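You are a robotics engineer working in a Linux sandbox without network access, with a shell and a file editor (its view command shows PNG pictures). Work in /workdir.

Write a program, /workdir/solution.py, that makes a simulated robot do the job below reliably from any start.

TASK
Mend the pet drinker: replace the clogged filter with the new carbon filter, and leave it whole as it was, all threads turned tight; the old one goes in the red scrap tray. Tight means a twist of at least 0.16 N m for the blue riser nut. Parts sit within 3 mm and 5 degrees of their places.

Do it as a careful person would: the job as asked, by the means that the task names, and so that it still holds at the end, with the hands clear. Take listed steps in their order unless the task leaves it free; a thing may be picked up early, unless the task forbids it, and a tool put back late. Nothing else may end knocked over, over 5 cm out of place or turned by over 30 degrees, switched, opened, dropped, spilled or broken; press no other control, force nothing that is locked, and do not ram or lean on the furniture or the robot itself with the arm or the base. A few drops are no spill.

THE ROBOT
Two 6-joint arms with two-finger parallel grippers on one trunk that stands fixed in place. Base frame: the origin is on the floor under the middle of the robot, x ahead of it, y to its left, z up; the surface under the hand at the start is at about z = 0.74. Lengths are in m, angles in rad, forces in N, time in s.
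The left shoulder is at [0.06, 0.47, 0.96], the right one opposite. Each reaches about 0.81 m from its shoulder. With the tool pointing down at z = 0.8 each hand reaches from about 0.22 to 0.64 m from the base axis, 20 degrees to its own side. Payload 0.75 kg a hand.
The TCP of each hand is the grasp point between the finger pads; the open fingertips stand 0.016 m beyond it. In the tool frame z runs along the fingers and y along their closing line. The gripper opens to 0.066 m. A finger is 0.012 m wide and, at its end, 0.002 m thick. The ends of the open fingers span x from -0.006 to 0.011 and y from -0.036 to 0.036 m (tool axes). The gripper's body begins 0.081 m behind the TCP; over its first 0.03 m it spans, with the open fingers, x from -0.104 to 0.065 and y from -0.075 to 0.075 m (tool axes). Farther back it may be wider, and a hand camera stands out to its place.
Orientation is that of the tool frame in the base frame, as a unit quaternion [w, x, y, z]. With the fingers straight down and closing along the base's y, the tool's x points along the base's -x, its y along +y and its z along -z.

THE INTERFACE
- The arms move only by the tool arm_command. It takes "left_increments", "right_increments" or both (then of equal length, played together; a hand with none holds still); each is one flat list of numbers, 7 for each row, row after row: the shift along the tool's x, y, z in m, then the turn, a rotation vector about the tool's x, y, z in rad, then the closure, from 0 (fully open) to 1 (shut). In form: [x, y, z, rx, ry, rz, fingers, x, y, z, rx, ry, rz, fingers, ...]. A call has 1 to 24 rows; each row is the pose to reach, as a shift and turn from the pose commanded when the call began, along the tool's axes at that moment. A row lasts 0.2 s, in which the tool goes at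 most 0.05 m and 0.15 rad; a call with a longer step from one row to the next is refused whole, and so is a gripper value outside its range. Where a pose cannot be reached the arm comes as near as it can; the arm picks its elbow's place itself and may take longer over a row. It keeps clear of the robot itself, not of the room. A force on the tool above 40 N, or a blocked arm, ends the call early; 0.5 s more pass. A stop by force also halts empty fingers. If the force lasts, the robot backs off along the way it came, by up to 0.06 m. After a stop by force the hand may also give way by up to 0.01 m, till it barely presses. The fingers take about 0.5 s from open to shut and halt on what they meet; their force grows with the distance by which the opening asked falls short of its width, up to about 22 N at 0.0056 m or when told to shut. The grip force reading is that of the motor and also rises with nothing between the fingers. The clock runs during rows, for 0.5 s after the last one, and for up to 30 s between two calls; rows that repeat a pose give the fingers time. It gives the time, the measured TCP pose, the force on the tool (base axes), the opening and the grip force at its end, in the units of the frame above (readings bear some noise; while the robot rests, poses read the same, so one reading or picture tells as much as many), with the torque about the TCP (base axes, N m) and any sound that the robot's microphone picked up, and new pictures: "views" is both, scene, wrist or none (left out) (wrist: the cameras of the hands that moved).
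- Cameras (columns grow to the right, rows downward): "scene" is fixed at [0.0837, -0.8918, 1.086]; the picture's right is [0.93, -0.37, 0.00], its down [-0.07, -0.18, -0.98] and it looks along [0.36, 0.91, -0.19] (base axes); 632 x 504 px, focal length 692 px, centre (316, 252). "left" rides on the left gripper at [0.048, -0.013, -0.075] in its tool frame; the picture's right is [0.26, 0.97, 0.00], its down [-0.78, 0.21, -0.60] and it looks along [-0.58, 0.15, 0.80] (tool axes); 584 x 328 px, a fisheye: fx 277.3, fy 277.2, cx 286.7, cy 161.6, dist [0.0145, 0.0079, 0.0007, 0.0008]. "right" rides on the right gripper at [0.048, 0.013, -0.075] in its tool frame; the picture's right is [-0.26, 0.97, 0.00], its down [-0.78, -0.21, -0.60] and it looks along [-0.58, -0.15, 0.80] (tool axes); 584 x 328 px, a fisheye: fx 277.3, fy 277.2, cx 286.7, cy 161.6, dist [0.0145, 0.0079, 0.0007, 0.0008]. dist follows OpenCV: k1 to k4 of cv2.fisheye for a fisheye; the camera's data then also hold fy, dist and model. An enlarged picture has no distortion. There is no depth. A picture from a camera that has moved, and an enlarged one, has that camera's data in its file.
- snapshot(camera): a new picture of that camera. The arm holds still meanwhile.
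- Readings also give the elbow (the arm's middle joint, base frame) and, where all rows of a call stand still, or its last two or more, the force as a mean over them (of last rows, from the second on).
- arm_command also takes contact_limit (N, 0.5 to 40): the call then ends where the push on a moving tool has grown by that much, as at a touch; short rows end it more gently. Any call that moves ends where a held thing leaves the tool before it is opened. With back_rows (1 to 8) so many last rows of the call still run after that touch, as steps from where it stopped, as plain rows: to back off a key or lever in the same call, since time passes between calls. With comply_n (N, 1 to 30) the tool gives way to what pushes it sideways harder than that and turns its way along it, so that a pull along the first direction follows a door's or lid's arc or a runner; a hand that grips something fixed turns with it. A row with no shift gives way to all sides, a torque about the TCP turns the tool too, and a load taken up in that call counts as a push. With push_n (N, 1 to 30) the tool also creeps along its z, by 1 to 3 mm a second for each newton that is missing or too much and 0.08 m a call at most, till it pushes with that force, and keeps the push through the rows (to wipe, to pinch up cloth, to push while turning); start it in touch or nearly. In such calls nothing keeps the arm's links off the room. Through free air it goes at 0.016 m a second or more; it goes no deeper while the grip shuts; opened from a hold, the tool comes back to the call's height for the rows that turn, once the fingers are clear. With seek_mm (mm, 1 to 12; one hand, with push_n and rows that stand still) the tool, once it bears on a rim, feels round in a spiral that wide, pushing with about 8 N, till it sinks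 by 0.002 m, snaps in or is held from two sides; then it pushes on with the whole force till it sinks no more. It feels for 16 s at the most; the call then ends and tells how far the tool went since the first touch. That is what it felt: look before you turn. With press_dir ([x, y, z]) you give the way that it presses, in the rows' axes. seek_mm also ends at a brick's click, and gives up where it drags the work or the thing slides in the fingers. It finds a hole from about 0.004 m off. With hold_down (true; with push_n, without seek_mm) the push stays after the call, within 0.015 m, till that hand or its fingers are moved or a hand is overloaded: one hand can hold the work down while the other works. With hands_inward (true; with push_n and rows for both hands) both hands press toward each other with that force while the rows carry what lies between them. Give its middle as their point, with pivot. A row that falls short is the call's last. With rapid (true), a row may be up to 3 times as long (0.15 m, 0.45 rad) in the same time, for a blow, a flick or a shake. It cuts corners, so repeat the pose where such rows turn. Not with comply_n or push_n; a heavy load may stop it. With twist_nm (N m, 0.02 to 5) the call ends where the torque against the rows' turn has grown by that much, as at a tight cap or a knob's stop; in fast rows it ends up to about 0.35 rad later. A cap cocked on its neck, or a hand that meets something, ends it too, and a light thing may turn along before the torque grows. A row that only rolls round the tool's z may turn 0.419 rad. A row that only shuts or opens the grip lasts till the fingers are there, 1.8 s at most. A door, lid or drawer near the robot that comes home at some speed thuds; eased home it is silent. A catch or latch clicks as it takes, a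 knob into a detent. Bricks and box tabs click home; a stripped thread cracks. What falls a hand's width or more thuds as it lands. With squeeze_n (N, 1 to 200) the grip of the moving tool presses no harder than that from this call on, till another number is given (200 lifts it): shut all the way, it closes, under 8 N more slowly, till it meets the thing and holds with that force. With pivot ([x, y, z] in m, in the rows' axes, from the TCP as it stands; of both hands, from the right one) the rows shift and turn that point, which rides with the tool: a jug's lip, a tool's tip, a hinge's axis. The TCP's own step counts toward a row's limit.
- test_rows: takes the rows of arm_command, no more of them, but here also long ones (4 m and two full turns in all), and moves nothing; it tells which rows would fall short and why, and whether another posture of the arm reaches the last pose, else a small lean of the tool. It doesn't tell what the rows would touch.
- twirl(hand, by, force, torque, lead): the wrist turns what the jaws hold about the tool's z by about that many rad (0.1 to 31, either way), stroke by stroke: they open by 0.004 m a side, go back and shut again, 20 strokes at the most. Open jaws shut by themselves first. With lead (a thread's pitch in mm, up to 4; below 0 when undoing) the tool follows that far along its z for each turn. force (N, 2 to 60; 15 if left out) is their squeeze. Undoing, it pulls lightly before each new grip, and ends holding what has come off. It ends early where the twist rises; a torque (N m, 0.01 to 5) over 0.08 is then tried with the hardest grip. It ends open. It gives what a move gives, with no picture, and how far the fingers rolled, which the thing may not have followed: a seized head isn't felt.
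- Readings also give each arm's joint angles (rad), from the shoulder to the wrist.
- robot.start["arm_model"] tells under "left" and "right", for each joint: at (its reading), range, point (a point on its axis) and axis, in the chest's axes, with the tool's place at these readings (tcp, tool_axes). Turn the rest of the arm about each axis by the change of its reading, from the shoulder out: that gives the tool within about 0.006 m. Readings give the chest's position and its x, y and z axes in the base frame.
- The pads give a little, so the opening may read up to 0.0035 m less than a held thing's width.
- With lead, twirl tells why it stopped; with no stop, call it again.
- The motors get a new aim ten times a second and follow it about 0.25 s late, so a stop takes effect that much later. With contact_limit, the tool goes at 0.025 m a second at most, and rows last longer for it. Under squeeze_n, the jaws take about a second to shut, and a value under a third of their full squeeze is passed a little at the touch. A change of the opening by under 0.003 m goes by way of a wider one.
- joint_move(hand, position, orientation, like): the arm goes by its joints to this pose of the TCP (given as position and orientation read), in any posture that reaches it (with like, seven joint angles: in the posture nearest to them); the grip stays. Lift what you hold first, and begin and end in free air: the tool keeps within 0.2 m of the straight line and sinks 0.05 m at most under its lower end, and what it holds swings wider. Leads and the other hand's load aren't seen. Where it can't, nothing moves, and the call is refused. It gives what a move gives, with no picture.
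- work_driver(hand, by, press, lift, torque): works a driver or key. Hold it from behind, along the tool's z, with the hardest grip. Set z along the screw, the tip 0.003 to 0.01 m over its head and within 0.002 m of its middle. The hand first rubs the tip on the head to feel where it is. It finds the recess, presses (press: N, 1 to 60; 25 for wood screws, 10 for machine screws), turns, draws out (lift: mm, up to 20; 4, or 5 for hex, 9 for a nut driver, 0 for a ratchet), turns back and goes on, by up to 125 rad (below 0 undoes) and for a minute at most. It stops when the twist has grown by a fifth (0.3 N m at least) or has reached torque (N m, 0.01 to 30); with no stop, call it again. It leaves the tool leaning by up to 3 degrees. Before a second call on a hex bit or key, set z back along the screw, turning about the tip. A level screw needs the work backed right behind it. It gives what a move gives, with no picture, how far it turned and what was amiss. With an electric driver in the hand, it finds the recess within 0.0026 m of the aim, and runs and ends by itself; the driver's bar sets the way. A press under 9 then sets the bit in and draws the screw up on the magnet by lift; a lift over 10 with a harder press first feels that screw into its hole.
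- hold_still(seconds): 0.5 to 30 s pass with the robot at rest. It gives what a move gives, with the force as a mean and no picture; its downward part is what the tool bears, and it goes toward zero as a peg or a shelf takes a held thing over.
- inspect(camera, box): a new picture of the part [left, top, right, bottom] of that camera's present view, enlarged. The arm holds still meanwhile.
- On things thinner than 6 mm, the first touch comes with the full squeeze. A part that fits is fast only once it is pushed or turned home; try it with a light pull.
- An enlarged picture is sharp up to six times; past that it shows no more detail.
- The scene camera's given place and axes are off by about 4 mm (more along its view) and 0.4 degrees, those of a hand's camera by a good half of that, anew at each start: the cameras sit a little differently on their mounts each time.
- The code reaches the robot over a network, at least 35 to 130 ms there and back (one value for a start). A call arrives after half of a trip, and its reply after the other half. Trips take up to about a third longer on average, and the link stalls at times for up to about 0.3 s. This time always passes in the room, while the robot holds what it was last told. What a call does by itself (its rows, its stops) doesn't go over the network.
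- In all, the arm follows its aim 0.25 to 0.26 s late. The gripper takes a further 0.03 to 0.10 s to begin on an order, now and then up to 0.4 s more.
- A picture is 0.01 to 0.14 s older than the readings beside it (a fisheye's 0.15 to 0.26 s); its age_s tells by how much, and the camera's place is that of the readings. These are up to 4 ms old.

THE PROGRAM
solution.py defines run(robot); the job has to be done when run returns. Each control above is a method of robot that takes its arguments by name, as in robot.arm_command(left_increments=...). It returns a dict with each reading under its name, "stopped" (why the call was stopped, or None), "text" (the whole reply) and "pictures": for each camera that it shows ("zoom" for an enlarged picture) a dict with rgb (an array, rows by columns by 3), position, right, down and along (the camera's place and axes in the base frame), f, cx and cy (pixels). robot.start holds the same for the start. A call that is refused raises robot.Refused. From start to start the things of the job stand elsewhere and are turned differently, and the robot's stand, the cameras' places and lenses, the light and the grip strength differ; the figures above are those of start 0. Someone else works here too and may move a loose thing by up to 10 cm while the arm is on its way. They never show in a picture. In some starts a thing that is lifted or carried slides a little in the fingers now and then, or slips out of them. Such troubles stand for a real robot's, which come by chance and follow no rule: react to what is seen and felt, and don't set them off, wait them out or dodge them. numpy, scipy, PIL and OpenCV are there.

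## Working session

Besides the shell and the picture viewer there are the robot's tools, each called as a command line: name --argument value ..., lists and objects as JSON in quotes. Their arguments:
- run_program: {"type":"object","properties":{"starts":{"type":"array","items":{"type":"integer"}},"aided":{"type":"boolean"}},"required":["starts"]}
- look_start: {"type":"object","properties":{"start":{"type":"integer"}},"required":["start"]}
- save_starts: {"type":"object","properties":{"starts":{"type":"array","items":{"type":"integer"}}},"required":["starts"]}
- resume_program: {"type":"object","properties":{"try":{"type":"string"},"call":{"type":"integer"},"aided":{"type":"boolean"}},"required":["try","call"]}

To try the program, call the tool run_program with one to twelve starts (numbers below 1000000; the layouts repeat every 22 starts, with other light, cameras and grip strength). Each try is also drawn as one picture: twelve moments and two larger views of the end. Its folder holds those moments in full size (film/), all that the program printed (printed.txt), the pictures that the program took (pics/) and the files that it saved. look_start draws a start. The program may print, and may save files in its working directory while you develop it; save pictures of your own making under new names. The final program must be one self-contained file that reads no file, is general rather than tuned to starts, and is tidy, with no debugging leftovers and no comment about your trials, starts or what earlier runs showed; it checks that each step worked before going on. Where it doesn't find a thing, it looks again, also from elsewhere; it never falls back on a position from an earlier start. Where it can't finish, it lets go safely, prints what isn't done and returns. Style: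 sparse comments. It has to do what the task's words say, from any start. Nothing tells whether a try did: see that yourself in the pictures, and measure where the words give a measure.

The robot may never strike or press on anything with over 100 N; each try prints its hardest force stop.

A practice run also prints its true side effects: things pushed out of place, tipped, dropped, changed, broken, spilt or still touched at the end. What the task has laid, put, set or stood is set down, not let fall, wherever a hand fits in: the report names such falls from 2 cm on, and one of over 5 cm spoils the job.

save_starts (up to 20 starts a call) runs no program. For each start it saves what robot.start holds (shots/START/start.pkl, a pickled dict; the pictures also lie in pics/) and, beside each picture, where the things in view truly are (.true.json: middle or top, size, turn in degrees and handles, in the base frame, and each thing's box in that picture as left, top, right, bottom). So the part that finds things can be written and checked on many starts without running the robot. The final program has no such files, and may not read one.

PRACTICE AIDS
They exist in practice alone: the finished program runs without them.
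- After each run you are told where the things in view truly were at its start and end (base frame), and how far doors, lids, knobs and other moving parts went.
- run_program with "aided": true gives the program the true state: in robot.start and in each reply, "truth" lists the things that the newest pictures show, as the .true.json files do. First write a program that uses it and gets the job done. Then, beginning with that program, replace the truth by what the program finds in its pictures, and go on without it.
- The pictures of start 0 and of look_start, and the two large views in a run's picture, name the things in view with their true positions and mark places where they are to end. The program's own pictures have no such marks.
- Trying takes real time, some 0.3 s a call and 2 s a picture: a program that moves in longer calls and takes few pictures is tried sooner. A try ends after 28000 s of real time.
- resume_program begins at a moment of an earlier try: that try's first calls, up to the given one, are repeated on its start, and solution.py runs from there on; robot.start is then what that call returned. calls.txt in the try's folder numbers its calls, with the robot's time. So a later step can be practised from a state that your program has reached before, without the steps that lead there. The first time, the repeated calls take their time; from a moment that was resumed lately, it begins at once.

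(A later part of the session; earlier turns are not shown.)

```bash
cd /workdir && cat src/d_job.py
```

```text
# The drinker's board, and the places on it that are tried first, from the drinker's axis.
BOARD_SPAN = np.array([(-0.195, -0.4), (0.135, 0.4)])
HANDOVER = (-0.14, -0.08)
PLACES = {CAP: (-0.11, 0.33), LEAF: (-0.04, 0.345), NUT: (0.04, 0.345), DISH: (0.04, 0.21), SIEVE: (-0.128, 0.195)}
LEANS = np.radians([0, 10, 17, 24, 31])
HOVER = RISER_TOP + 0.04
TRAY_FLOOR = BOARD + 4 * MM
DISH_FLOOR = DISH.seat + 3 * MM
LEAD = 2 * MM / (2 * np.pi)
THREAD = 12 * MM
WRIST = 2.85
TIGHT = 0.26


class Job:
    def __init__(self, robot):
        self.robot = robot
        self.left, self.right = Arm(robot, 'left'), Arm(robot, 'right')
        self.stack, self.loose, self.yaws = [OLD, SIEVE, DISH, NUT, LEAF, CAP], {}, {}
        self.tank = self.middle = self.dish_yaw = self.busy = None
        self.tank_turn, self.doubted = 0.0, False
        self.to_do = [(self.remove, part) for part in self.stack[::-1]] + [(self.scrap, OLD)]
        self.to_do += [(self.fit, part) for part in (NEW, SIEVE, DISH, NUT, LEAF, CAP)] + [(self.scrap, OLD)]

    # Room to move

    def obstacles(self, but=None):
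        """Everything on the board, as upright tubes: middle, inner radius, outer radius and top."""
        places = [(part, place) for part, place in self.loose.items() if part is not but]
        things = []
        if self.tank is not None:
            places += [(part, at(self.tank, part.seat)) for part in self.stack + [TANK]]
            things += [(self.tank, 0, 7 * MM, RISER_TOP)]
        for part, place in places:
            things += [(place, part.hollow, part.radius, place[2] + part.height)]
            if part.hollow:
                things += [(place, 0, part.radius, place[2] + 3 * MM), (place, 0, part.hub / 2, place[2] + part.height * (part.hub > 0))]
        return things

    def lowest(self, points, p, gap, but=None):
        """The least height of the TCP over p at which these points, given from it, touch nothing."""
        z = BOARD - points[:, 2].min()
        for middle, inner, outer, top in self.obstacles(but):
            distance = np.linalg.norm(points[:, :2] + p[:2] - middle[:2], axis=1)
            over = (distance > inner - gap) & (distance < outer + gap)
            if over.any():
                z = max(z, top - points[over, 2].min())
        return z

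    def rest(self, arm):
        side = np.sign(arm.shoulder[1])
        self.travel(arm, np.array([0.3, side * 0.42, 0.97]), posture())

    def travel(self, arm, p, R):
        """Goes to the pose over everything in the way, and no higher than that takes."""
        other, self.busy = self.busy, None
        if other not in (None, arm):
            self.rest(other)
        self.busy = arm
        spin = UP * (yaw_of(R) - arm.yaw)
        tip = rotvec(rot(-spin) @ R @ arm.R.T)
        count = int(max(flat(arm.p, p) / 0.028, np.linalg.norm(spin + tip) / 0.11)) + 2
        poses = [(arm.p + (p - arm.p) * k, rot(spin * k) @ rot(tip * k) @ arm.R) for k in np.linspace(0, 1, count)]
        heights = []
        for p1, R1 in poses:
            points = hand_points(arm.opening if arm.held else FULL_OPENING) @ R1.T
            if arm.held:
                points = np.r_[points, R1 @ arm.foot + np.concatenate([circle(arm.held.radius * k, 0, 24) for k in (0, 0.3, 0.65, 1)])]
            heights.append(max(self.lowest(points, p1, 0.02, arm.held) + 0.012, BOARD + 0.025 - points[:, 2].min()))
        heights = maximum_filter1d(heights, 3)
        heights[0], heights[-1] = max(heights[0], arm.p[2]), max(heights[-1], p[2])
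        heights = np.minimum(np.maximum.accumulate(heights), np.maximum.accumulate(heights[::-1])[::-1])
        heights = np.maximum(heights, [p1[2] for p1, _ in poses])
        poses = [(at(p1, z), R1) for (p1, R1), z in zip(poses, heights)]
        arm.move(poses[0], *poses, poses[-1], (p, R), step=0.035, closure=None if arm.held else 0)

    def grip_pose(self, part, place, R):
        lean = np.hypot(*R[:2, 2])
        return place + UP * (part.tips + (4 + 4 * lean) * MM) - R @ [8 * MM * lean, 0, TIP - 4 * MM]

    def hold(self, arm, part, place, lean=0.0, slack=0.0):
        """An orientation in which the hand can work on the part at that place, or None."""
        outward = np.arctan2(*(place - arm.shoulder)[1::-1])
        farther = rot(UP * outward)[:, 0] * slack
        for yaw in np.radians([0, 20, -20, 40, -40, 65, -65, 90, -90, 115, -115]) + (outward if lean else 0):
            R = posture(yaw, lean)
            p, points = self.grip_pose(part, place, R), hand_points(part.hub + 0.022) @ R.T
            if (abs(yaw) < 2.2 and self.lowest(points[points[:, 2] > 0], p, 0.008 + slack / 2, part) < p[2] - 0.004
                    and self.lowest(points, p, 0.001 + slack / 2, part) < p[2] + 0.004
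                    and p[0] + points[:, 0].max() + slack < self.middle[0] + BOARD_SPAN[1, 0] + 0.06):
                return R if np.hypot(*p[:2]) > 0.22 + slack and all(arm.reaches(p + farther + UP * up, R) for up in (0, 0.05)) else None
        return None

    def leans(self, arm, part, *places, slack=0.005):
        """The leans with which the hand can work at all these places, least first."""
        return (lean for lean in LEANS if all(self.hold(arm, part, place, lean, slack) is not None for place in places))

    def serves(self, arm, part, place, slack=0.005):
        """The lean with which that hand can take the part from there to where it belongs, or None."""
        if arm is self.left:
            return None if self.hold(arm, part, place, 0, slack) is None else 0.0
        tray = self.loose.pop(TRAY)
        lean = next(self.leans(arm, part, place, at(tray, TRAY_FLOOR), slack=slack), None)
        self.loose[TRAY] = tray
        return lean

    def free_spot(self, part, arm, lean=0.0, taker=None):
        """A place where this hand can put the part down and from which the taker can carry on."""
        low, high = self.middle + BOARD_SPAN + np.array([[1], [-1]]) * (0.6 * part.radius + 0.015)
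        spots = np.mgrid[low[0]:high[0]:0.005, low[1]:high[1]:0.005].reshape(2, -1).T
        for middle, _, radius, _ in self.obstacles(part):
            spots = spots[np.linalg.norm(spots - middle[:2], axis=1) > radius + part.radius + 0.014]
        for hand in arm, taker or arm:
            spots = spots[np.linalg.norm(spots - hand.shoulder[:2], axis=1) < (0.575 if hand is self.left else 0.635)]
        wish = self.middle + (PLACES.get(part, HANDOVER) if taker is not self.right else HANDOVER)
        spots = spots[np.argsort(np.linalg.norm(spots - wish, axis=1))]
        while len(spots):
            spot = at(spots[0], BOARD)
            if self.hold(arm, part, spot, lean, 0.01) is not None and (not taker or self.serves(taker, part, spot, 0.012) is not None):
                return spot
            spots = spots[np.linalg.norm(spots - spots[0], axis=1) > 0.012]
        return None

    # Looking

    def sight(self, view, part, near, spread=0.015, rise=0.012):
        if part in self.stack and part is not CAP:
            view.hide(at(self.tank, 0) + np.r_[circle(7 * MM, part.seat + part.height), circle(7 * MM, RISER_TOP)])
        found = see(view, part, near, spread, rise)
        return found if found and found.p[0] < self.middle[0] + BOARD_SPAN[1, 0] + 0.03 else None

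    def search(self, part, hint, levels=(BOARD,)):
        """Looks over the board from place to place, beginning at the hint."""
        places = self.middle + np.array([(x, y) for x in (-0.15, -0.02, 0.1) for y in np.arange(-0.36, 0.4, 0.18)])
        for place in [hint[:2], *places[np.argsort(np.linalg.norm(places - hint[:2], axis=1))]]:
            arm = min(self.left, self.right, key=lambda a: flat(place, a.shoulder))
            out = place - [0.04, 0] - arm.shoulder[:2]
            p = arm.shoulder[:2] + out * min(1, 0.52 / np.linalg.norm(out))
            self.travel(arm, at(p * max(1, 0.25 / np.linalg.norm(p)), 0.95), posture())
            view = arm.look(toward=at(place, BOARD))
            for z in levels:
                near, spread = (place, 0.2) if z == BOARD else (self.tank, TANK.radius)
                found = self.sight(view, part, at(near, z), spread, 0.03)
                if found:
                    return at(found.p, z)
        raise Trouble(f'the {part.name} is nowhere to be seen')

    def note_tank(self, found):
        self.tank = found.p[:2]
        if DISH in self.stack:
            if self.dish_yaw is not None:
                self.tank_turn += wrap(found.yaw - self.dish_yaw, 2 * np.pi / DISH.fold)
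            self.dish_yaw = found.yaw

    def tank_sign(self):
        """The part that shows where the tank is."""
        return DISH if DISH in self.stack else TANK

    def over_tank(self):
        """Takes the empty left hand over the riser and measures its place from there."""
        arm, part = self.left, self.tank_sign()
        for _ in range(5):
            if flat(arm.p, self.tank) > 4 * MM or abs(arm.p[2] - HOVER) > 0.008 or abs(arm.yaw) > 0.1 or arm.closure:
                self.travel(arm, at(self.tank, HOVER), posture())
            view = arm.look()
            found = self.sight(view, part, at(self.tank, part.seat), 0.12, 0.015)
            if not found:
                self.tank = self.search(TANK, self.tank)[:2]
                continue
            self.note_tank(found)
            if flat(arm.p, self.tank) < 6 * MM:
                return view
        raise Trouble('the drinker cannot be made out')

    def over(self, arm, part, lean=0.0):
        """Takes the empty hand over a loose part and measures its place from there."""
        for _ in range(5):
            place = self.loose[part]
            R = self.hold(arm, part, place, lean)
            if R is None:
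                raise Setback(f'the {part.name} has to be reached in another way')
            self.travel(arm, self.grip_pose(part, place, R) + UP * 0.04, R)
            arm.find_mount()
            view = arm.look()
            found = self.sight(view, part, place, 0.04, 0.02) or self.sight(view, part, place, 0.12, 0.02)
            if not found:
                self.locate(part)
                if part in self.stack:
                    raise Setback(f'the {part.name} is on the riser')
                continue
            if arm is self.right and part.edge is whiteness and place[2] == BOARD and found.tilt < 9:
                self.loose[part] = arm.level(found, BOARD)
                if found.tilt < 1.5 and flat(found.p, place) < 0.012:
                    return self.loose[part], R
                continue
            self.loose[part] = at(found.p, place[2])
            if flat(found.p, place) < 0.012:
                height = np.clip(found.p[2], place[2] - 0.012, place[2] + (0.02 if part.fold else 1.5 * MM))
                return at(found.p, height), rot(np.cross(UP, found.axis) * (part.fold > 0 and found.tilt > 3)) @ R
        raise Setback(f'the {part.name} does not keep its place')

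    def over_tray(self, R, height):
        """Takes the right hand over the tray and measures its place from there."""
        arm = self.right
        for _ in range(3):
            tray = self.loose[TRAY]
            self.travel(arm, self.grip_pose(OLD, at(tray, TRAY_FLOOR), R) + UP * height, R)
            view = arm.look()
            found = self.sight(view, TRAY, tray, 0.04, 0.025)
            self.loose[TRAY] = at(found.p, BOARD) if found else self.search(TRAY, tray)
            if found and flat(found.p, tray) < 0.015:
                return view
        raise Setback('the tray does not keep its place')

    def locate(self, part):
        """Finds a part that is not where it was thought to be."""
        hint = self.loose.pop(part, self.tank)
        if flat(hint, self.tank) < 0.05:
            found = self.sight(self.over_tank(), part, at(self.tank, part.seat + 0.005), 0.006, 0.013)
            if found:
                self.stack += [] if part in self.stack else [part]
                return
        self.stack = [other for other in self.stack if other is not part]
        self.loose[part] = self.search(part, hint, [BOARD, DISH_FLOOR if DISH in self.stack else part.seat + 0.02])

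    def in_hand(self, arm, view=None):
        """Measures how the held part sits in the fingers."""
        found = see(view or arm.look(), arm.held, arm.load, 0.01, 0.012)
        if found:
            arm.foot = arm.R.T @ (found.p - arm.p)
        return found

    def survey(self):
        arm = self.left
        found = see(arm.view_of(self.robot.start['pictures']['left']), DISH, at(arm.p, DISH.seat), 0.45, 0.035)
        self.rest(self.right)
        for y in (0.1, 0.25, 0.0, 0.4):
            if not found:
                self.travel(arm, np.array([0.3, y, 1.03]), posture())
                found = see(arm.look(), DISH, at(arm.p, DISH.seat), 0.45, 0.035)
        if not found:
            raise Trouble('the drinker is nowhere to be seen')
        self.tank = self.middle = arm.level(found, DISH.seat)[:2]
        for _ in range(5):
            self.travel(arm, at(self.tank, HOVER), posture())
            arm.find_mount()
            view = arm.look()
            found = next(filter(None, (self.sight(view, DISH, at(self.tank, DISH.seat + z), 0.12, 0.03) for z in (0, 0.012, -0.012))), None)
            if found:
                self.tank = self.middle = arm.level(found, DISH.seat)[:2]
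                if arm.mounted and found.tilt < 0.7 and abs(found.p[2] - DISH.seat) < 2 * MM and flat(arm.p, self.tank) < 0.01:
                    break
        for part, side in (NEW, (-0.1, -0.18)), (TRAY, (0.0, -0.3)):
            self.loose[part] = self.search(part, self.middle + side)
        for lean in islice(self.leans(self.right, NEW, self.loose[NEW], slack=0.02), 1):
            with suppress(Setback):
                self.over(self.right, NEW, lean)

    # Handling

    def grip(self, arm, part, place, R):
        p = self.grip_pose(part, place, R)
        arm.move((at(p, arm.p[2]), R), (p + UP * 0.008, R), closure=1 - (part.hub + 0.02) / FULL_OPENING, step=0.015)
        arm.move((p + UP * MM, R), step=0.004)
        arm.settle(p, R)
        arm.grasp(part)
        arm.foot = arm.R.T @ (place - arm.p)

    def take(self, arm, part, lean=0.0):
        place, R = self.over(arm, part, lean)
        self.grip(arm, part, place, R)
        arm.move((arm.p + UP * 0.02, arm.R), step=0.007)
        return self.in_hand(arm)

    def let_go(self, arm, z):
        arm.open(arm.opening + 0.014)
        arm.move((at(arm.p, z), arm.R), step=0.015)
        arm.open(FULL_OPENING)

    def set_down(self, arm, spot, R):
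        part = arm.held
        self.travel(arm, spot + UP * 0.04 - R @ arm.foot, R)
        found = self.in_hand(arm)
        if found and part.fold and 3 < found.tilt < 20:
            R = rot(np.cross(found.axis, UP)) @ arm.R
        arm.move((spot + UP * 0.009 - R @ arm.foot, R), step=0.012)
        arm.settle(spot + UP * 0.009 - R @ arm.foot, R, across=2 * MM, height=4 * MM)
        arm.lower(spot - UP * 3 * MM, beyond=0)
        self.loose[part] = at(arm.load, spot[2])
        self.let_go(arm, arm.p[2] + 0.04)
        found = self.sight(arm.look(), part, self.loose[part])
        if not found:
            raise Setback(f'the {part.name} is not where it was put')
        self.loose[part] = at(found.p, spot[2])

    def park(self, arm, lean=0.0, spot=None):
        """Puts the held part down on a free place of the board."""
        part = arm.held
        for taker in self.right if part is OLD else self.left, arm if arm is self.left else None, None:
            spot = self.free_spot(part, arm, lean, taker) if spot is None else spot
        R = None if spot is None else self.hold(arm, part, spot, lean)
        if R is None:
            raise Trouble(f'there is no room for the {part.name}')
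        self.set_down(arm, spot, R)

    def pass_on(self, part, taker):
        """Moves a part to where the taker can use it."""
        for arm in sorted((self.left, self.right), key=lambda a: a is not self.left):
            for lean in self.leans(arm, part, self.loose[part], slack=0.003):
                spot = self.free_spot(part, arm, lean, taker)
                if spot is not None:
                    self.take(arm, part, lean)
                    return self.park(arm, lean, spot)
        raise Trouble(f'the {part.name} cannot be reached or passed on')

    # The nut

    def regrip_nut(self, wrist, z):
        """Rolls the open hand to that wrist angle and grips the nut about its axis. Returns the nut's height."""
        arm = self.left
        arm.open(0.052)
        arm.roll(wrist - arm.q[5])
        view = arm.look()
        dish = self.sight(view, DISH, at(self.tank, DISH.seat))
        if not dish:
            raise Setback('the drinker is not where it was')
        self.note_tank(dish)
        nut = self.sight(view, NUT, at(self.tank, z), 0.006)
        if nut and abs(nut.p[2] - z) > 2.5 * MM:
            z = float(np.clip(nut.p[2], NUT.seat, NUT.seat + THREAD))
        arm.settle(self.grip_pose(NUT, at(self.tank, z), DOWN), posture(arm.yaw), across=1.2 * MM, height=2.5 * MM)
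        arm.grasp(NUT)
        arm.held = None
        return z

    def unscrew(self, z):
        arm = self.left
        arm.held, straight = None, arm.q[5]
        arm.roll(0.6, step=0.08)
        z += 0.6 * LEAD
        for _ in range(12):
            last = z + (straight + WRIST) * LEAD > NUT.seat + THREAD + 0.5 * MM and arm.q[5] < straight
            turn = (straight if last else WRIST) - arm.q[5]
            arm.roll(turn, rise=0.8 * turn * LEAD)
            if arm.stopped:
                raise Setback('the nut does not turn')
            z += turn * LEAD
            if last:
                low = arm.p[2]
                arm.move((arm.p + UP * 0.006, arm.R), step=0.002, touching=True)
                if arm.push > -7 and arm.p[2] > low + 2 * MM:
                    arm.held = NUT
                    return
                arm.move((at(arm.p, low), arm.R), step=0.003, touching=True)
                z -= 2 * MM
            z += self.regrip_nut(-WRIST, min(z, NUT.seat + THREAD)) - min(z, NUT.seat + THREAD)
        raise Setback('the nut does not come off')

    def tighten(self):
        arm = self.left
        nut = self.sight(self.over_tank(), NUT, at(self.tank, NUT.seat + THREAD / 2), 0.006)
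        if not nut:
            self.locate(NUT)
            raise Setback('the nut is not on the riser')
        z = float(np.clip(nut.p[2] + MM, NUT.seat, NUT.seat + THREAD))
        arm.move((self.grip_pose(NUT, at(self.tank, z), DOWN) + UP * 2 * MM, DOWN), closure=0.2, step=0.012)
        free = [0.08]
        for _ in range(12):
            z = self.regrip_nut(WRIST, z)
            arm.move((arm.p - UP * 2 * MM, arm.R), touching=True)
            while arm.q[5] > 0.1 - WRIST:
                slow = z < NUT.seat + 4 * MM
                before, turn = arm.q[5], max(-WRIST - arm.q[5], -1.45 if slow else -6)
                arm.roll(turn, rise=turn * LEAD, step=0.066 if slow else 0.3, twist_nm=0.11)
                z = max(z + (arm.q[5] - before) * LEAD, NUT.seat)
                if not arm.stopped and arm.twist < np.median(free) + 0.08:
                    free.append(arm.twist)
                elif self.cinch(np.median(free) + TIGHT, z):
                    self.let_go(arm, HOVER)
                    return arm.roll(-arm.yaw)
        raise Setback('the nut does not go tight')

    def cinch(self, twist, z):
        """Turns on in small steps until the wrist reads that twist. Tells whether it did."""
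        arm = self.left
        if arm.q[5] < 0.8 - WRIST:
            self.regrip_nut(0, z)
        arm.move((arm.p - UP * 2 * MM, arm.R), touching=True)
        turn, readings = self.tank_turn, []
        for step in range(14):
            arm.roll(-0.055)
            readings.append(arm.twist)
            if arm.twist > twist + 0.03 or (step and min(readings[-2:]) > twist - 0.02):
                return True
            if step >= 4 and max(readings) < twist - TIGHT + 0.07:
                return False
            if step % 3 == 2:
                dish = self.sight(arm.look(), DISH, at(self.tank, DISH.seat))
                if dish:
                    self.note_tank(dish)
                if abs(self.tank_turn - turn) > 0.2:
                    break
        return np.median(readings[-3:]) > twist - 0.07

    # The steps of the job

    def remove(self, part):
        arm = self.left
        if part not in self.stack:
            if flat(self.loose[part], self.tank) < TANK.radius + part.radius:
                self.pass_on(part, self.left)
            return
        found = self.sight(self.over_tank(), part, at(self.tank, part.seat + 0.005), 0.006, 0.013)
        if not found:
            self.locate(part)
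            raise Setback(f'the {part.name} is not seen on the riser')
        self.yaws.setdefault(NEW if part is OLD else part, found.yaw - self.tank_turn)
        z = part.seat if found.p[2] < part.seat + 3 * MM else found.p[2]
        self.grip(arm, part, at(self.tank, z), DOWN)
        if part is NUT:
            self.unscrew(z)
        self.stack.remove(part)
        self.dish_yaw = self.dish_yaw if DISH in self.stack else None
        arm.move((arm.p + UP * 0.008, arm.R), step=0.003)
        arm.move((at(self.tank, arm.p[2] + max(RISER_TOP + 0.012 - arm.load[2], 0.012)), arm.R), step=0.01)
        self.park(arm)

    def scrap(self, part):
        arm = self.right
        for _ in range(3):
            tray = self.loose.pop(TRAY)
            lean = next(self.leans(arm, part, at(tray, TRAY_FLOOR)), None)
            R = self.hold(arm, part, at(tray, TRAY_FLOOR), lean or 0)
            self.loose[TRAY] = tray
            if R is None:
                raise Trouble('the tray is out of reach')
            if flat(self.loose[part], tray) < 0.03:
                found = self.sight(self.over_tray(R, 0.07), part, at(self.loose[TRAY], TRAY_FLOOR), 0.02, 0.02)
                if found and found.tilt < 6 and found.p[2] < TRAY_FLOOR + 0.012:
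                    return
            if self.serves(arm, part, self.loose[part]) is None:
                self.pass_on(part, arm)
            self.over(arm, part, self.serves(arm, part, self.loose[part], 0) or 0)
            self.over_tray(R, 0.07)
            lean = self.serves(arm, part, self.loose[part])
            if lean is not None:
                self.take(arm, part, lean)
                self.lay_in_tray(lean)
        raise Setback('the clogged filter does not lie flat in the tray')

    def lay_in_tray(self, lean):
        arm, tray = self.right, self.loose.pop(TRAY)
        R = self.hold(arm, OLD, at(tray, TRAY_FLOOR), lean)
        self.loose[TRAY] = tray
        if R is None:
            raise Setback('the tray has to be reached in another way')
        self.travel(arm, at(tray, TRAY_FLOOR + 0.045) - R @ arm.foot, R)
        view = arm.hide_load(arm.look())
        found = self.sight(view, TRAY, tray, 0.04, 0.025) or self.sight(view, TRAY, tray, 0.12, 0.025)
        if found and flat(found.p, tray) > 0.012:
            self.loose[TRAY] = at(found.p, BOARD)
            raise Setback('the tray is not where it was')
        self.set_down(arm, at(tray, TRAY_FLOOR), R)

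    def slip_on(self, part, found):
        """Puts the held part over the riser and lowers it to its seat."""
        arm, on_dish = self.left, DISH in self.stack
        yaw = wrap(self.yaws[part] + self.tank_turn - found.yaw + arm.yaw, 2 * np.pi / part.fold) if found and part.fold else 0
        R, top = posture(yaw), RISER_TOP - part.mouth
        self.travel(arm, at(self.tank, top + 0.012) - R @ arm.foot, R)
        for shift in np.array([(0, 0), (0, 0), (2.5, 0), (-2.5, 0), (0, 2.5), (0, -2.5)]) * MM:
            view = arm.look()
            found = self.in_hand(arm, view)
            if found and part.fold and found.tilt > 2.5:
                if found.tilt > 12:
                    raise Setback(f'the {part.name} sits askew in the fingers')
                R = rot(np.cross(found.axis, UP)) @ arm.R
            if on_dish:
                dish = self.sight(arm.hide_load(view), DISH, at(self.tank, DISH.seat))
                if not dish:
                    raise Setback('the drinker is not where it was')
                self.note_tank(dish)
            arm.settle(at(self.tank + shift, top + 0.008) - R @ arm.foot, R, across=1.2 * MM, height=5 * MM)
            arm.lower(at(self.tank + shift, top - 0.007), beyond=MM)
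            if arm.load[2] < top - (3.5 if part is CAP else 5) * MM:
                break
            arm.move((at(arm.p, arm.p[2] + top + 0.01 - arm.load[2]), R), step=0.005)
        else:
            raise Setback(f'the {part.name} does not go on the riser')
        seat = part.seat + (THREAD if part is NUT else 0)
        if part is CAP:
            self.press_cap()
        else:
            arm.move((arm.p + UP * (seat + 0.006 - arm.load[2]), arm.R), step=0.008, touching=True, contact_limit=12)
            if arm.load[2] < seat + 0.012:
                arm.lower(at(arm.load, seat - 0.003), firm=5, beyond=0)
        if arm.load[2] > seat + 0.005:
            raise Setback(f'the {part.name} sticks on the riser')
        self.loose.pop(part, None)
        self.stack.append(part)
        self.let_go(arm, HOVER)

    def press_cap(self):
        arm = self.left
        for depth in np.array([3, 5, 7, 9, 11, 13]) * MM:
            arm.move((arm.p - UP * depth, arm.R), step=0.003, touching=True)
            if arm.push > (10 if 'snap' in arm.told else 24):
                break

    def fit(self, part):
        arm = self.left
        arm.told = ''
        if part not in self.stack:
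            if self.serves(arm, part, self.loose[part]) is None:
                self.pass_on(part, arm)
            if self.busy is not arm or flat(arm.p, self.tank) > 0.01:
                self.over_tank()
            self.slip_on(part, self.take(arm, part))
        if part is NUT:
            self.tighten()
        found = self.sight(self.over_tank(), part, at(self.tank, part.seat + 0.003), 0.006)
        if not found or found.tilt > 4 or found.p[2] > part.seat + 3 * MM or (part is CAP and 'snap' not in arm.told and not self.doubted):
            self.doubted = True
            self.remove(part)
            raise Setback(f'the {part.name} was not seated')

    def free_hand(self):
        """Puts down or lets go of what the working hand holds, and lifts it clear."""
        arm = self.busy
        if arm.held:
            on_riser = flat(arm.p, self.tank) < 0.02
            arm.move((arm.p + UP * (max(RISER_TOP + 0.012 - arm.load[2], 0) if on_riser else 0.02), arm.R), step=0.01)
            self.park(arm, LEANS[np.argmin(np.abs(LEANS - np.arccos(-arm.R[2, 2])))] * (not on_riser))
        else:
            arm.open(min(FULL_OPENING, max(arm.opening + 0.014, 0.03)))
            arm.move((at(arm.p, max(arm.p[2], min(arm.p[2] + 0.06, HOVER))), arm.R), step=0.015)
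            if abs(arm.q[5]) > 2:
                arm.roll(-arm.q[5])

    def persist(self, step, part):
        self.doubted, failed, lost = False, False, None
        for _ in range(8):
            try:
                if failed:
                    self.free_hand()
                if lost is not None:
                    self.loose[part] = lost
                    self.locate(part)
                    lost = None
                return step(part)
            except Setback as setback:
                failed = True
                lost = self.busy.load if isinstance(setback, Slip) else lost
                print(f'{setback}: trying again')
        raise Trouble(f'the {part.name} gave trouble too often')

    def run(self):
        self.survey()
        while self.to_do:
            if self.to_do[0][0] == self.scrap and NEW not in self.stack and self.serves(self.right, OLD, self.loose[OLD]) is None:
                self.to_do[:2] = self.to_do[1::-1]
            self.persist(*self.to_do[0])
            self.to_do.pop(0)
        self.rest(self.busy)

    def give_up(self, reason):
        for action in (self.free_hand, lambda: self.rest(self.busy)) if self.busy else ():
            with suppress(Trouble, self.robot.Refused):
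                action()
        steps = dict.fromkeys(f'{step.__name__} the {part.name}' for step, part in self.to_do)
        print(f'Not finished, as {reason}. Not done: {", ".join(steps) or "moving the hands clear"}.')


def run(robot):
    job = Job(robot)
    try:
        job.run()
        print('The drinker is mended.')
    except (Trouble, robot.Refused) as reason:
        job.give_up(reason)
```

```bash
cd /workdir && cat src/c_see.py && cat src/dbg.py
```

```text
BOARD, RISER_TOP = 0.749, 0.895
ROUND = np.arange(96) * np.pi / 48
LOBED = 1 + 0.074 * np.cos(8 * ROUND)
SQUARE = (np.cos(ROUND + np.pi / 4) ** 12 + np.sin(ROUND + np.pi / 4) ** 12) ** (-1 / 12)


def tint(*weights):
    return lambda rgb: rgb @ np.array(weights, np.float32) / (rgb.sum(-1) + 40)


ORANGE, GREEN, BLUE, RED = tint(1, 0, -1), tint(-0.5, 1, -0.5), tint(-1, 0, 1), tint(1, -1, 0)


def whiteness(rgb):
    return 0.5 * np.log(cv2.morphologyEx(rgb.min(-1), cv2.MORPH_CLOSE, np.ones((5, 5), np.uint8)) + 60)


class Part:
    """A thing's shape. Lengths are given in mm and heights count from its foot.

    profile: radius and height of the rings that make its outline; swell: their shape, if not round
    marks: radius, height and number of each ring of dark marks; fold: how often its look repeats in a turn
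    hollow: radius within its rim; hub: width where it is gripped; tips: height of the fingertips then; mouth: height of its bore's lower end
    """

    def __init__(self, name, radius, height, seat=BOARD, hollow=0, hub=0, tips=0, mouth=0, fold=0,
                 colour=None, edge=None, profile=(), swell=1, pattern=0, upright=5, marks=(), mark_size=0):
        self.name, self.seat, self.fold, self.upright = name, seat, fold, upright
        self.colour, self.edge = colour, edge or colour
        self.radius, self.height, self.hollow, self.hub, self.tips, self.mouth, self.pattern, self.mark_size = (
            np.array([radius, height, hollow, hub, tips, mouth, pattern, mark_size]) * MM)
        self.marks = [(r * MM, z * MM, count) for r, z, count in marks]
        self.rings = np.array([circle(r * MM * swell, z * MM, 96) for r, z in profile])


CAP = Part('cap', 11, 17, 0.888, hub=21, tips=3, upright=200, colour=ORANGE, profile=[(11, 0), (11, 12.5), (9.8, 14.3), (5, 16.3)])
LEAF = Part('leaf', 31, 14, 0.873, hub=23, tips=9.5, fold=8, colour=GREEN, profile=[(29, 0), (29, 3)], swell=LOBED, pattern=29)
NUT = Part('nut', 17, 13, 0.860, hub=32, tips=3, upright=200, colour=BLUE, profile=[(16.6, 0), (16.6, 12.5)])
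DISH = Part('dish', 87, 17, 0.843, hollow=76, hub=27, tips=8, fold=24, marks=[(66.6, 3, 24)], mark_size=8)
SIEVE = Part('sieve', 62, 22, 0.821, hub=25, tips=14, mouth=8, fold=6, mark_size=5,
             marks=[(22, 9, 12), (30, 8.3, 18), (38, 7.5, 24), (46, 6.5, 30)])
OLD = Part('clogged filter', 55, 22, 0.807, hub=25, tips=13.5, fold=6, colour=ORANGE, edge=whiteness,
           profile=[(55, 0), (55, 10)], pattern=49)
NEW = Part('new filter', 55, 22, 0.807, hub=25, tips=13.5, fold=6, colour=whiteness, profile=[(55, 0), (55, 10)], pattern=35)
TANK = Part('tank', 85, 85, upright=500, colour=BLUE, profile=[(83, 3), (85, 85)])
TRAY = Part('tray', 90, 30, fold=4, upright=300, colour=RED, profile=[(70, 0), (71, 30)], swell=SQUARE, pattern=84)


class Sighting:
    """Where a part's foot is, and how the part is turned."""

    def __init__(self, x, support):
        self.p, self.yaw, self.support = np.array(x[:3]), x[5], support
        self.axis = rot([x[3], x[4], 0])[:, 2]
        self.tilt = float(np.degrees(np.arccos(min(1.0, self.axis[2]))))


def placed(points, x):
    return points @ (rot([x[3], x[4], 0]) @ rot([0, 0, x[5]])).T + x[:3]


def refine(misses, x, pull):
    """Least squares in which large misses count for little."""
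    for _ in range(3):
        weight = 1 / np.hypot(1, misses(x) / max(0.7, 1.5 * np.median(np.abs(misses(x)))))
        x = least_squares(lambda y: np.r_[misses(y) * weight, pull(y)], x, x_scale=[1, 1, 1, 20, 20, 20], max_nfev=3).x
    return x


def dark_spots(view, size):
    """Middles of the dark marks narrower than size pixels on a lighter ground."""
    k = int(size) // 2 * 2 + 3
    grey = cv2.GaussianBlur(view.grey, (0, 0), 0.6)
    ground = cv2.morphologyEx(grey, cv2.MORPH_CLOSE, np.ones((k, k), np.uint8))
    depth = 1 - grey / (ground + 1)
    deepest = cv2.dilate(depth, np.ones((5, 5), np.uint8))
    count, labels, stats, _ = cv2.connectedComponentsWithStats(((depth > np.maximum(0.2, deepest / 2)) & (ground > 45)).astype(np.uint8))
    spots = []
    for i in range(1, count):
        x, y, w, h, area = stats[i]
        box = np.s_[max(y - 1, 0):y + h + 1, max(x - 1, 0):x + w + 1]
        if area < 3 + (size / 9) ** 2 or max(w, h) > 2 * k or not view.clear[box].all():
            continue
        weight = cv2.dilate((labels[box] == i).astype(np.uint8), np.ones((3, 3))) * np.clip(depth[box] - 0.1, 0, 1)
        rows, columns = np.indices(weight.shape)
        spots.append(np.array([(columns * weight).sum(), (rows * weight).sum()]) / weight.sum() + [x - 1, y - 1])
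    return np.array(spots).reshape(-1, 2)


def fit_marks(view, part, spots, x):
    model = np.concatenate([circle(*ring) for ring in part.marks])
    for tolerance in np.array([0.75, 0.5, 0.25, 0.12, 0.09]) * part.mark_size:
        uv = view.project(placed(model, x))
        gaps = np.linalg.norm(uv[:, None] - spots[None], axis=2)
        good = gaps.min(1) < tolerance * view.scale(x[:3]) + 0.3
        if good.sum() < 7 * len(part.marks):
            return None
        seen = spots[gaps.argmin(1)[good]]
        x = refine(lambda y: (view.project(placed(model[good], y)) - seen).ravel(), x, lambda y: y[3:5] * 2)
    around = placed(model[:, None] + circle(0.8 * part.mark_size, 0, 8), x)
    return Sighting(x, good.sum() / (view.shows(view.project(around)).all(1) | good).sum())


def see_marks(view, part, near, spread):
    """Sightings of a part by its rings of marks."""
    radius, height, _ = part.marks[-1]
    spots = dark_spots(view, part.mark_size * view.f[0] / max(view.t[2] - near[2], 0.07))
    spots = spots[np.linalg.norm(view.on_level(spots, near[2] + height)[:, :2] - near[:2], axis=1) < spread + part.radius]
    P = view.on_level(spots, near[2] + height)[:, :2]
    i, j = np.triu_indices(len(P), 1)
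    length = np.linalg.norm(P[j] - P[i], axis=1)
    i, j, length = (a[(length > 0.6 * radius) & (length < 1.7 * radius)] for a in (i, j, length))
    middle, across = (P[i] + P[j]) / 2, unit_normals(P[j] - P[i]) * np.sqrt(radius ** 2 - length ** 2 / 4)[:, None]
    centres = np.r_[middle + across, middle - across]
    centres = centres[np.linalg.norm(centres - near[:2], axis=1) < spread]
    centres = centres[::len(centres) // 3000 + 1]
    yaws = np.arange(24) * 2 * np.pi / part.fold / 24
    score = np.zeros((len(centres), len(yaws)))
    for radius, height, count in part.marks:
        d = view.on_level(spots, near[2] + height)[None, :, :2] - centres[:, None]
        off = (np.linalg.norm(d, axis=2) - radius) / (0.6 * part.mark_size)
        beat = np.exp(1j * count * np.arctan2(d[..., 1], d[..., 0]) - off ** 2).sum(1)
        score += (beat[:, None] * np.exp(-1j * count * yaws)).real
    for _ in range(6 if len(centres) else 0):
        k, turn = np.unravel_index(np.argmax(score), score.shape)
        yield fit_marks(view, part, spots, np.r_[centres[k], near[2], 0, 0, yaws[turn]])
        score[np.linalg.norm(centres - centres[k], axis=1) < 0.5 * part.mark_size] = -1


def likely_places(view, part, shade, near, spread):
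    """Places where a round patch of the part's size and colour stands out, best first."""
    cell = part.radius / 8
    steps = np.arange(-int(spread / cell) - 12, int(spread / cell) + 13) * cell
    grid = np.dstack([*np.meshgrid(steps, steps), np.full((len(steps),) * 2, part.rings[:2, 0, 2].max())]) + near
    uv = view.project(grid)
    seen = view.shows(uv).astype(np.float32)
    values = sample(shade, uv)
    plan = np.maximum(values - np.median(values[seen > 0] if seen.any() else 0), 0) * seen
    r = np.hypot(*np.mgrid[-12:13, -12:13])
    inner, outer = (cv2.filter2D(plan, -1, ring / ring.sum()) / (cv2.filter2D(seen, -1, ring / ring.sum()) + 0.2)
                    for ring in ((r > 4) & (r < 7.9), (r > 8.5) & (r < 11)))
    score = np.where(np.linalg.norm(grid[..., :2] - near[:2], axis=2) < spread, inner - outer, -1)
    peaks = (score == cv2.dilate(score, np.ones((5, 5)))) & (score > 0.03)
    return [at(p, near[2]) for p in grid[peaks][np.argsort(-score[peaks])[:5]]]


def pattern_yaw(view, part, shade, x):
    uv = view.project(placed(circle(part.pattern, part.rings[-1, 0, 2], 240), np.r_[x[:5], 0]))
    seen = view.shows(uv)
    values = sample(shade, uv) * seen
    beat = (values - values.sum() / max(seen.sum(), 1)) * seen * np.exp(1j * part.fold * np.arange(240) * np.pi / 120)
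    return np.angle(beat.sum()) / part.fold


def fit_outline(view, part, shade, place):
    x = np.r_[place, 0, 0, 0]
    for step, reach in enumerate(np.array([3, 2, 1, 0.5, 0.4]) * (1.1 * MM + part.radius / 22)):
        if part.fold and step < 4:
            x[5] = pattern_yaw(view, part, shade, x)
        rings = view.project(placed(part.rings, x))
        normals = unit_normals(np.roll(rings[0], 1, 0) - np.roll(rings[0], -1, 0))
        points = part.rings[np.argmax((rings * normals).sum(-1), 0), np.arange(96)]
        uv = view.project(placed(points, x))
        offsets, strength = find_edges(shade, uv, normals, max(reach * view.scale(x[:3]), 2.5))
        found = uv + offsets[:, None] * normals
        found += find_edges(view.smooth, found, normals, 2)[0][:, None] * normals
        seen = view.shows(uv)
        good = seen & view.shows(found) & (strength > max(0.025, 0.3 * np.percentile(strength * seen, 80)))
        if good.sum() < 20:
            return None

        def misses(y):
            return ((view.project(placed(points, y)) - found) * normals).sum(1)[good]

        firm = np.array([150, *part.upright * np.ones(2)]) * (8 if step < 2 else 1)
        x = refine(misses, x, lambda y, yaw=x[5]: np.r_[(y[2:5] - [place[2], 0, 0]) * firm, y[5] - yaw])
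    close = np.abs(misses(x)) < 0.7 + (0.7 * MM + part.radius / 200) * view.scale(x[:3])
    return Sighting(x, close.sum() / max(seen.sum(), 36))


def soiled(view, filter_seen):
    """Tells whether a filter's pad is browner than its white rim."""
    tints = []
    for ring in circle(48 * MM, 9 * MM), circle(53 * MM, 10 * MM):
        uv = view.project(filter_seen.p + ring @ rot(np.cross(UP, filter_seen.axis)).T)
        tints.append(np.median(sample(ORANGE(view.smooth), uv)[view.shows(uv)]))
    return tints[0] - tints[1] > 0.06


def see_outline(view, part, near, spread):
    """Sightings of a part by its outline."""
    rgb = view.smooth
    edge = part.edge(rgb)
    for place in [near] + likely_places(view, part, part.colour(rgb), near, spread):
        found = fit_outline(view, part, edge, place)
        if found and 0.3 < found.support < 0.9:
            found = max(found, fit_outline(view, part, edge, at(found.p, near[2])) or found, key=lambda s: s.support)
        if found and part.edge is whiteness and soiled(view, found) != (part is OLD):
            continue
        yield found


def see(view, part, near, spread=0.015, rise=0.012):
    """The part within spread of near and within rise of that height, or None."""
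    near, enough = np.array(near, float), 0.62 if spread < 0.05 or part.marks else 0.75
    for found in (see_marks if part.marks else see_outline)(view, part, near, spread):
        if found and found.support > enough and flat(found.p, near) < spread + 0.005 and abs(found.p[2] - near[2]) < rise:
            return found
    return None


import pickle, time, traceback, functools
np.set_printoptions(precision=1, suppress=True, linewidth=200)
LOG, TRUTH, OUT, NOW = [], {}, [], dict(n=0, t=0, tag='')
NAMES = {'cap': 'orange spout cap', 'leaf': 'green leaf spout', 'nut': 'blue riser nut', 'dish': 'white drinking dish', 'sieve': 'steel hair sieve', 'clogged filter': 'clogged filter', 'new filter': 'carbon filter', 'tank': 'pet drinker tank', 'tray': 'red scrap tray'}
def say(*a):
    OUT.append('%3d %4.0f ' % (NOW['n'], NOW['t']) + ' '.join(str(x) for x in a))
    open('trace.txt', 'a').write(OUT[-1] + '\n')
class Spy:
    def __init__(self, robot):
        self._r = robot; self.start = robot.start; self.Refused = robot.Refused
        self.note(robot.start)
    def note(self, r):
        for t in r.get('truth', []) or []: TRUTH[t['name']] = t
        NOW['t'] = r.get('time', NOW['t'])
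    def __getattr__(self, name):
        f = getattr(self._r, name)
        def call(**kw):
            r = f(**kw); NOW['n'] += 1; self.note(r)
            extra = [l for l in r['text'].split('\n') if not l.startswith(('time:', 'left_', 'right_', 'chest', 'left joints allow', 'right joints allow')) and 'times; it has an f' not in l and l.strip() and not l.startswith(('stops so far', 'stopped in'))]
            if extra or r.get('stopped'): say('   !!', r.get('stopped'), ' / '.join(extra))
            if name == 'arm_command':
                s = 'left' if 'left_increments' in kw else 'right'
                say('      .', s[0], len(kw[s + '_increments']) // 7, np.array(r[s + '_position']) * 1e3, 'j7 %.2f op %.1f' % (r[s + '_joint angles'][6], r[s + '_opening'] * 1e3), 'F', r[s + '_ft_force'], 'Tz', r[s + '_ft_torque'][2])
            return r
        return call
_see = see
def see(view, part, near, spread=0.015, rise=0.012):
    t = time.process_time(); f = _see(view, part, near, spread, rise); T = TRUTH.get(NAMES[part.name])
    if NOW.get('rgb') is not view.rgb:
        NOW['rgb'] = view.rgb
        LOG.append(dict(n=NOW['n'], tag=NOW['tag'], view=dict({k: v for k, v in view.__dict__.items() if k not in ('grey', 'smooth', 'clear')}, rgb=cv2.imencode('.webp', view.rgb, [cv2.IMWRITE_WEBP_QUALITY, 97])[1]), asks=[]))
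    LOG[-1]['asks'].append(dict(part=part.name, near=np.array(near), spread=spread, rise=rise, clear=np.packbits(view.clear), found=f and dict(f.__dict__), truth=T))
    say('    see', part.name, np.array(near) * 1e3, f and ((f.p - near) * 1e3, np.degrees(f.axis[:2]), 'yaw %.1f sup %.2f' % (np.degrees(f.yaw), f.support)), T and (T.get('centre'), T.get('yaw'), T.get('tilt')), '%.1fs' % (time.process_time() - t))
    return f
def _wrap(cls, name, depth):
    f = getattr(cls, name)
    def g(self, *a, **k):
        say(' ' * depth + name, *[x.name if isinstance(x, Part) else x.side if isinstance(x, Arm) else np.round(x, 3).tolist() if isinstance(x, (float, np.ndarray)) and np.ndim(x) < 2 else '' for x in a])
        if depth == 0: NOW['tag'] = name + ' ' + (a[0].name if a else '')
        try: return f(self, *a, **k)
        except Trouble as e:
            say(' ' * depth + 'TROUBLE in', name, e); raise
    g.__name__ = name; setattr(cls, name, g)
for _n in 'survey remove scrap fit free_hand'.split(): _wrap(Job, _n, 0)
for _n in 'search locate over over_tank let_go over_tray pass_on park press_cap lay_in_tray grip set_down slip_on unscrew tighten cinch regrip_nut'.split(): _wrap(Job, _n, 2)
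_persist = Job.persist
def persist(self, step, part):
    state = {k: v for k, v in self.__dict__.items() if k not in ('robot', 'left', 'right', 'busy', 'stack', 'loose', 'yaws', 'to_do')}
    pickle.dump(dict(job=state, to_do=[(f.__name__, p.name) for f, p in self.to_do], busy=self.busy.side, stack=[p.name for p in self.stack], loose={p.name: v for p, v in self.loose.items()}, yaws={p.name: v for p, v in self.yaws.items()},
        arms={a.side: {k: v for k, v in a.__dict__.items() if k not in ('robot', 'lens')} for a in (self.left, self.right)}),
        open('state_%d_%s_%s.pkl' % (NOW['n'], getattr(step, '__name__', ''), part.name.split()[0]), 'wb'))
    return _persist(self, step, part)
Job.persist = persist
_run = run
def run(robot):
    try: _run(Spy(robot))
    except Trouble as e: print('TROUBLE', e)
    except Exception: say(traceback.format_exc()); print(traceback.format_exc()[-700:])
    finally:
        pickle.dump(LOG, open('log.pkl', 'wb'))
```

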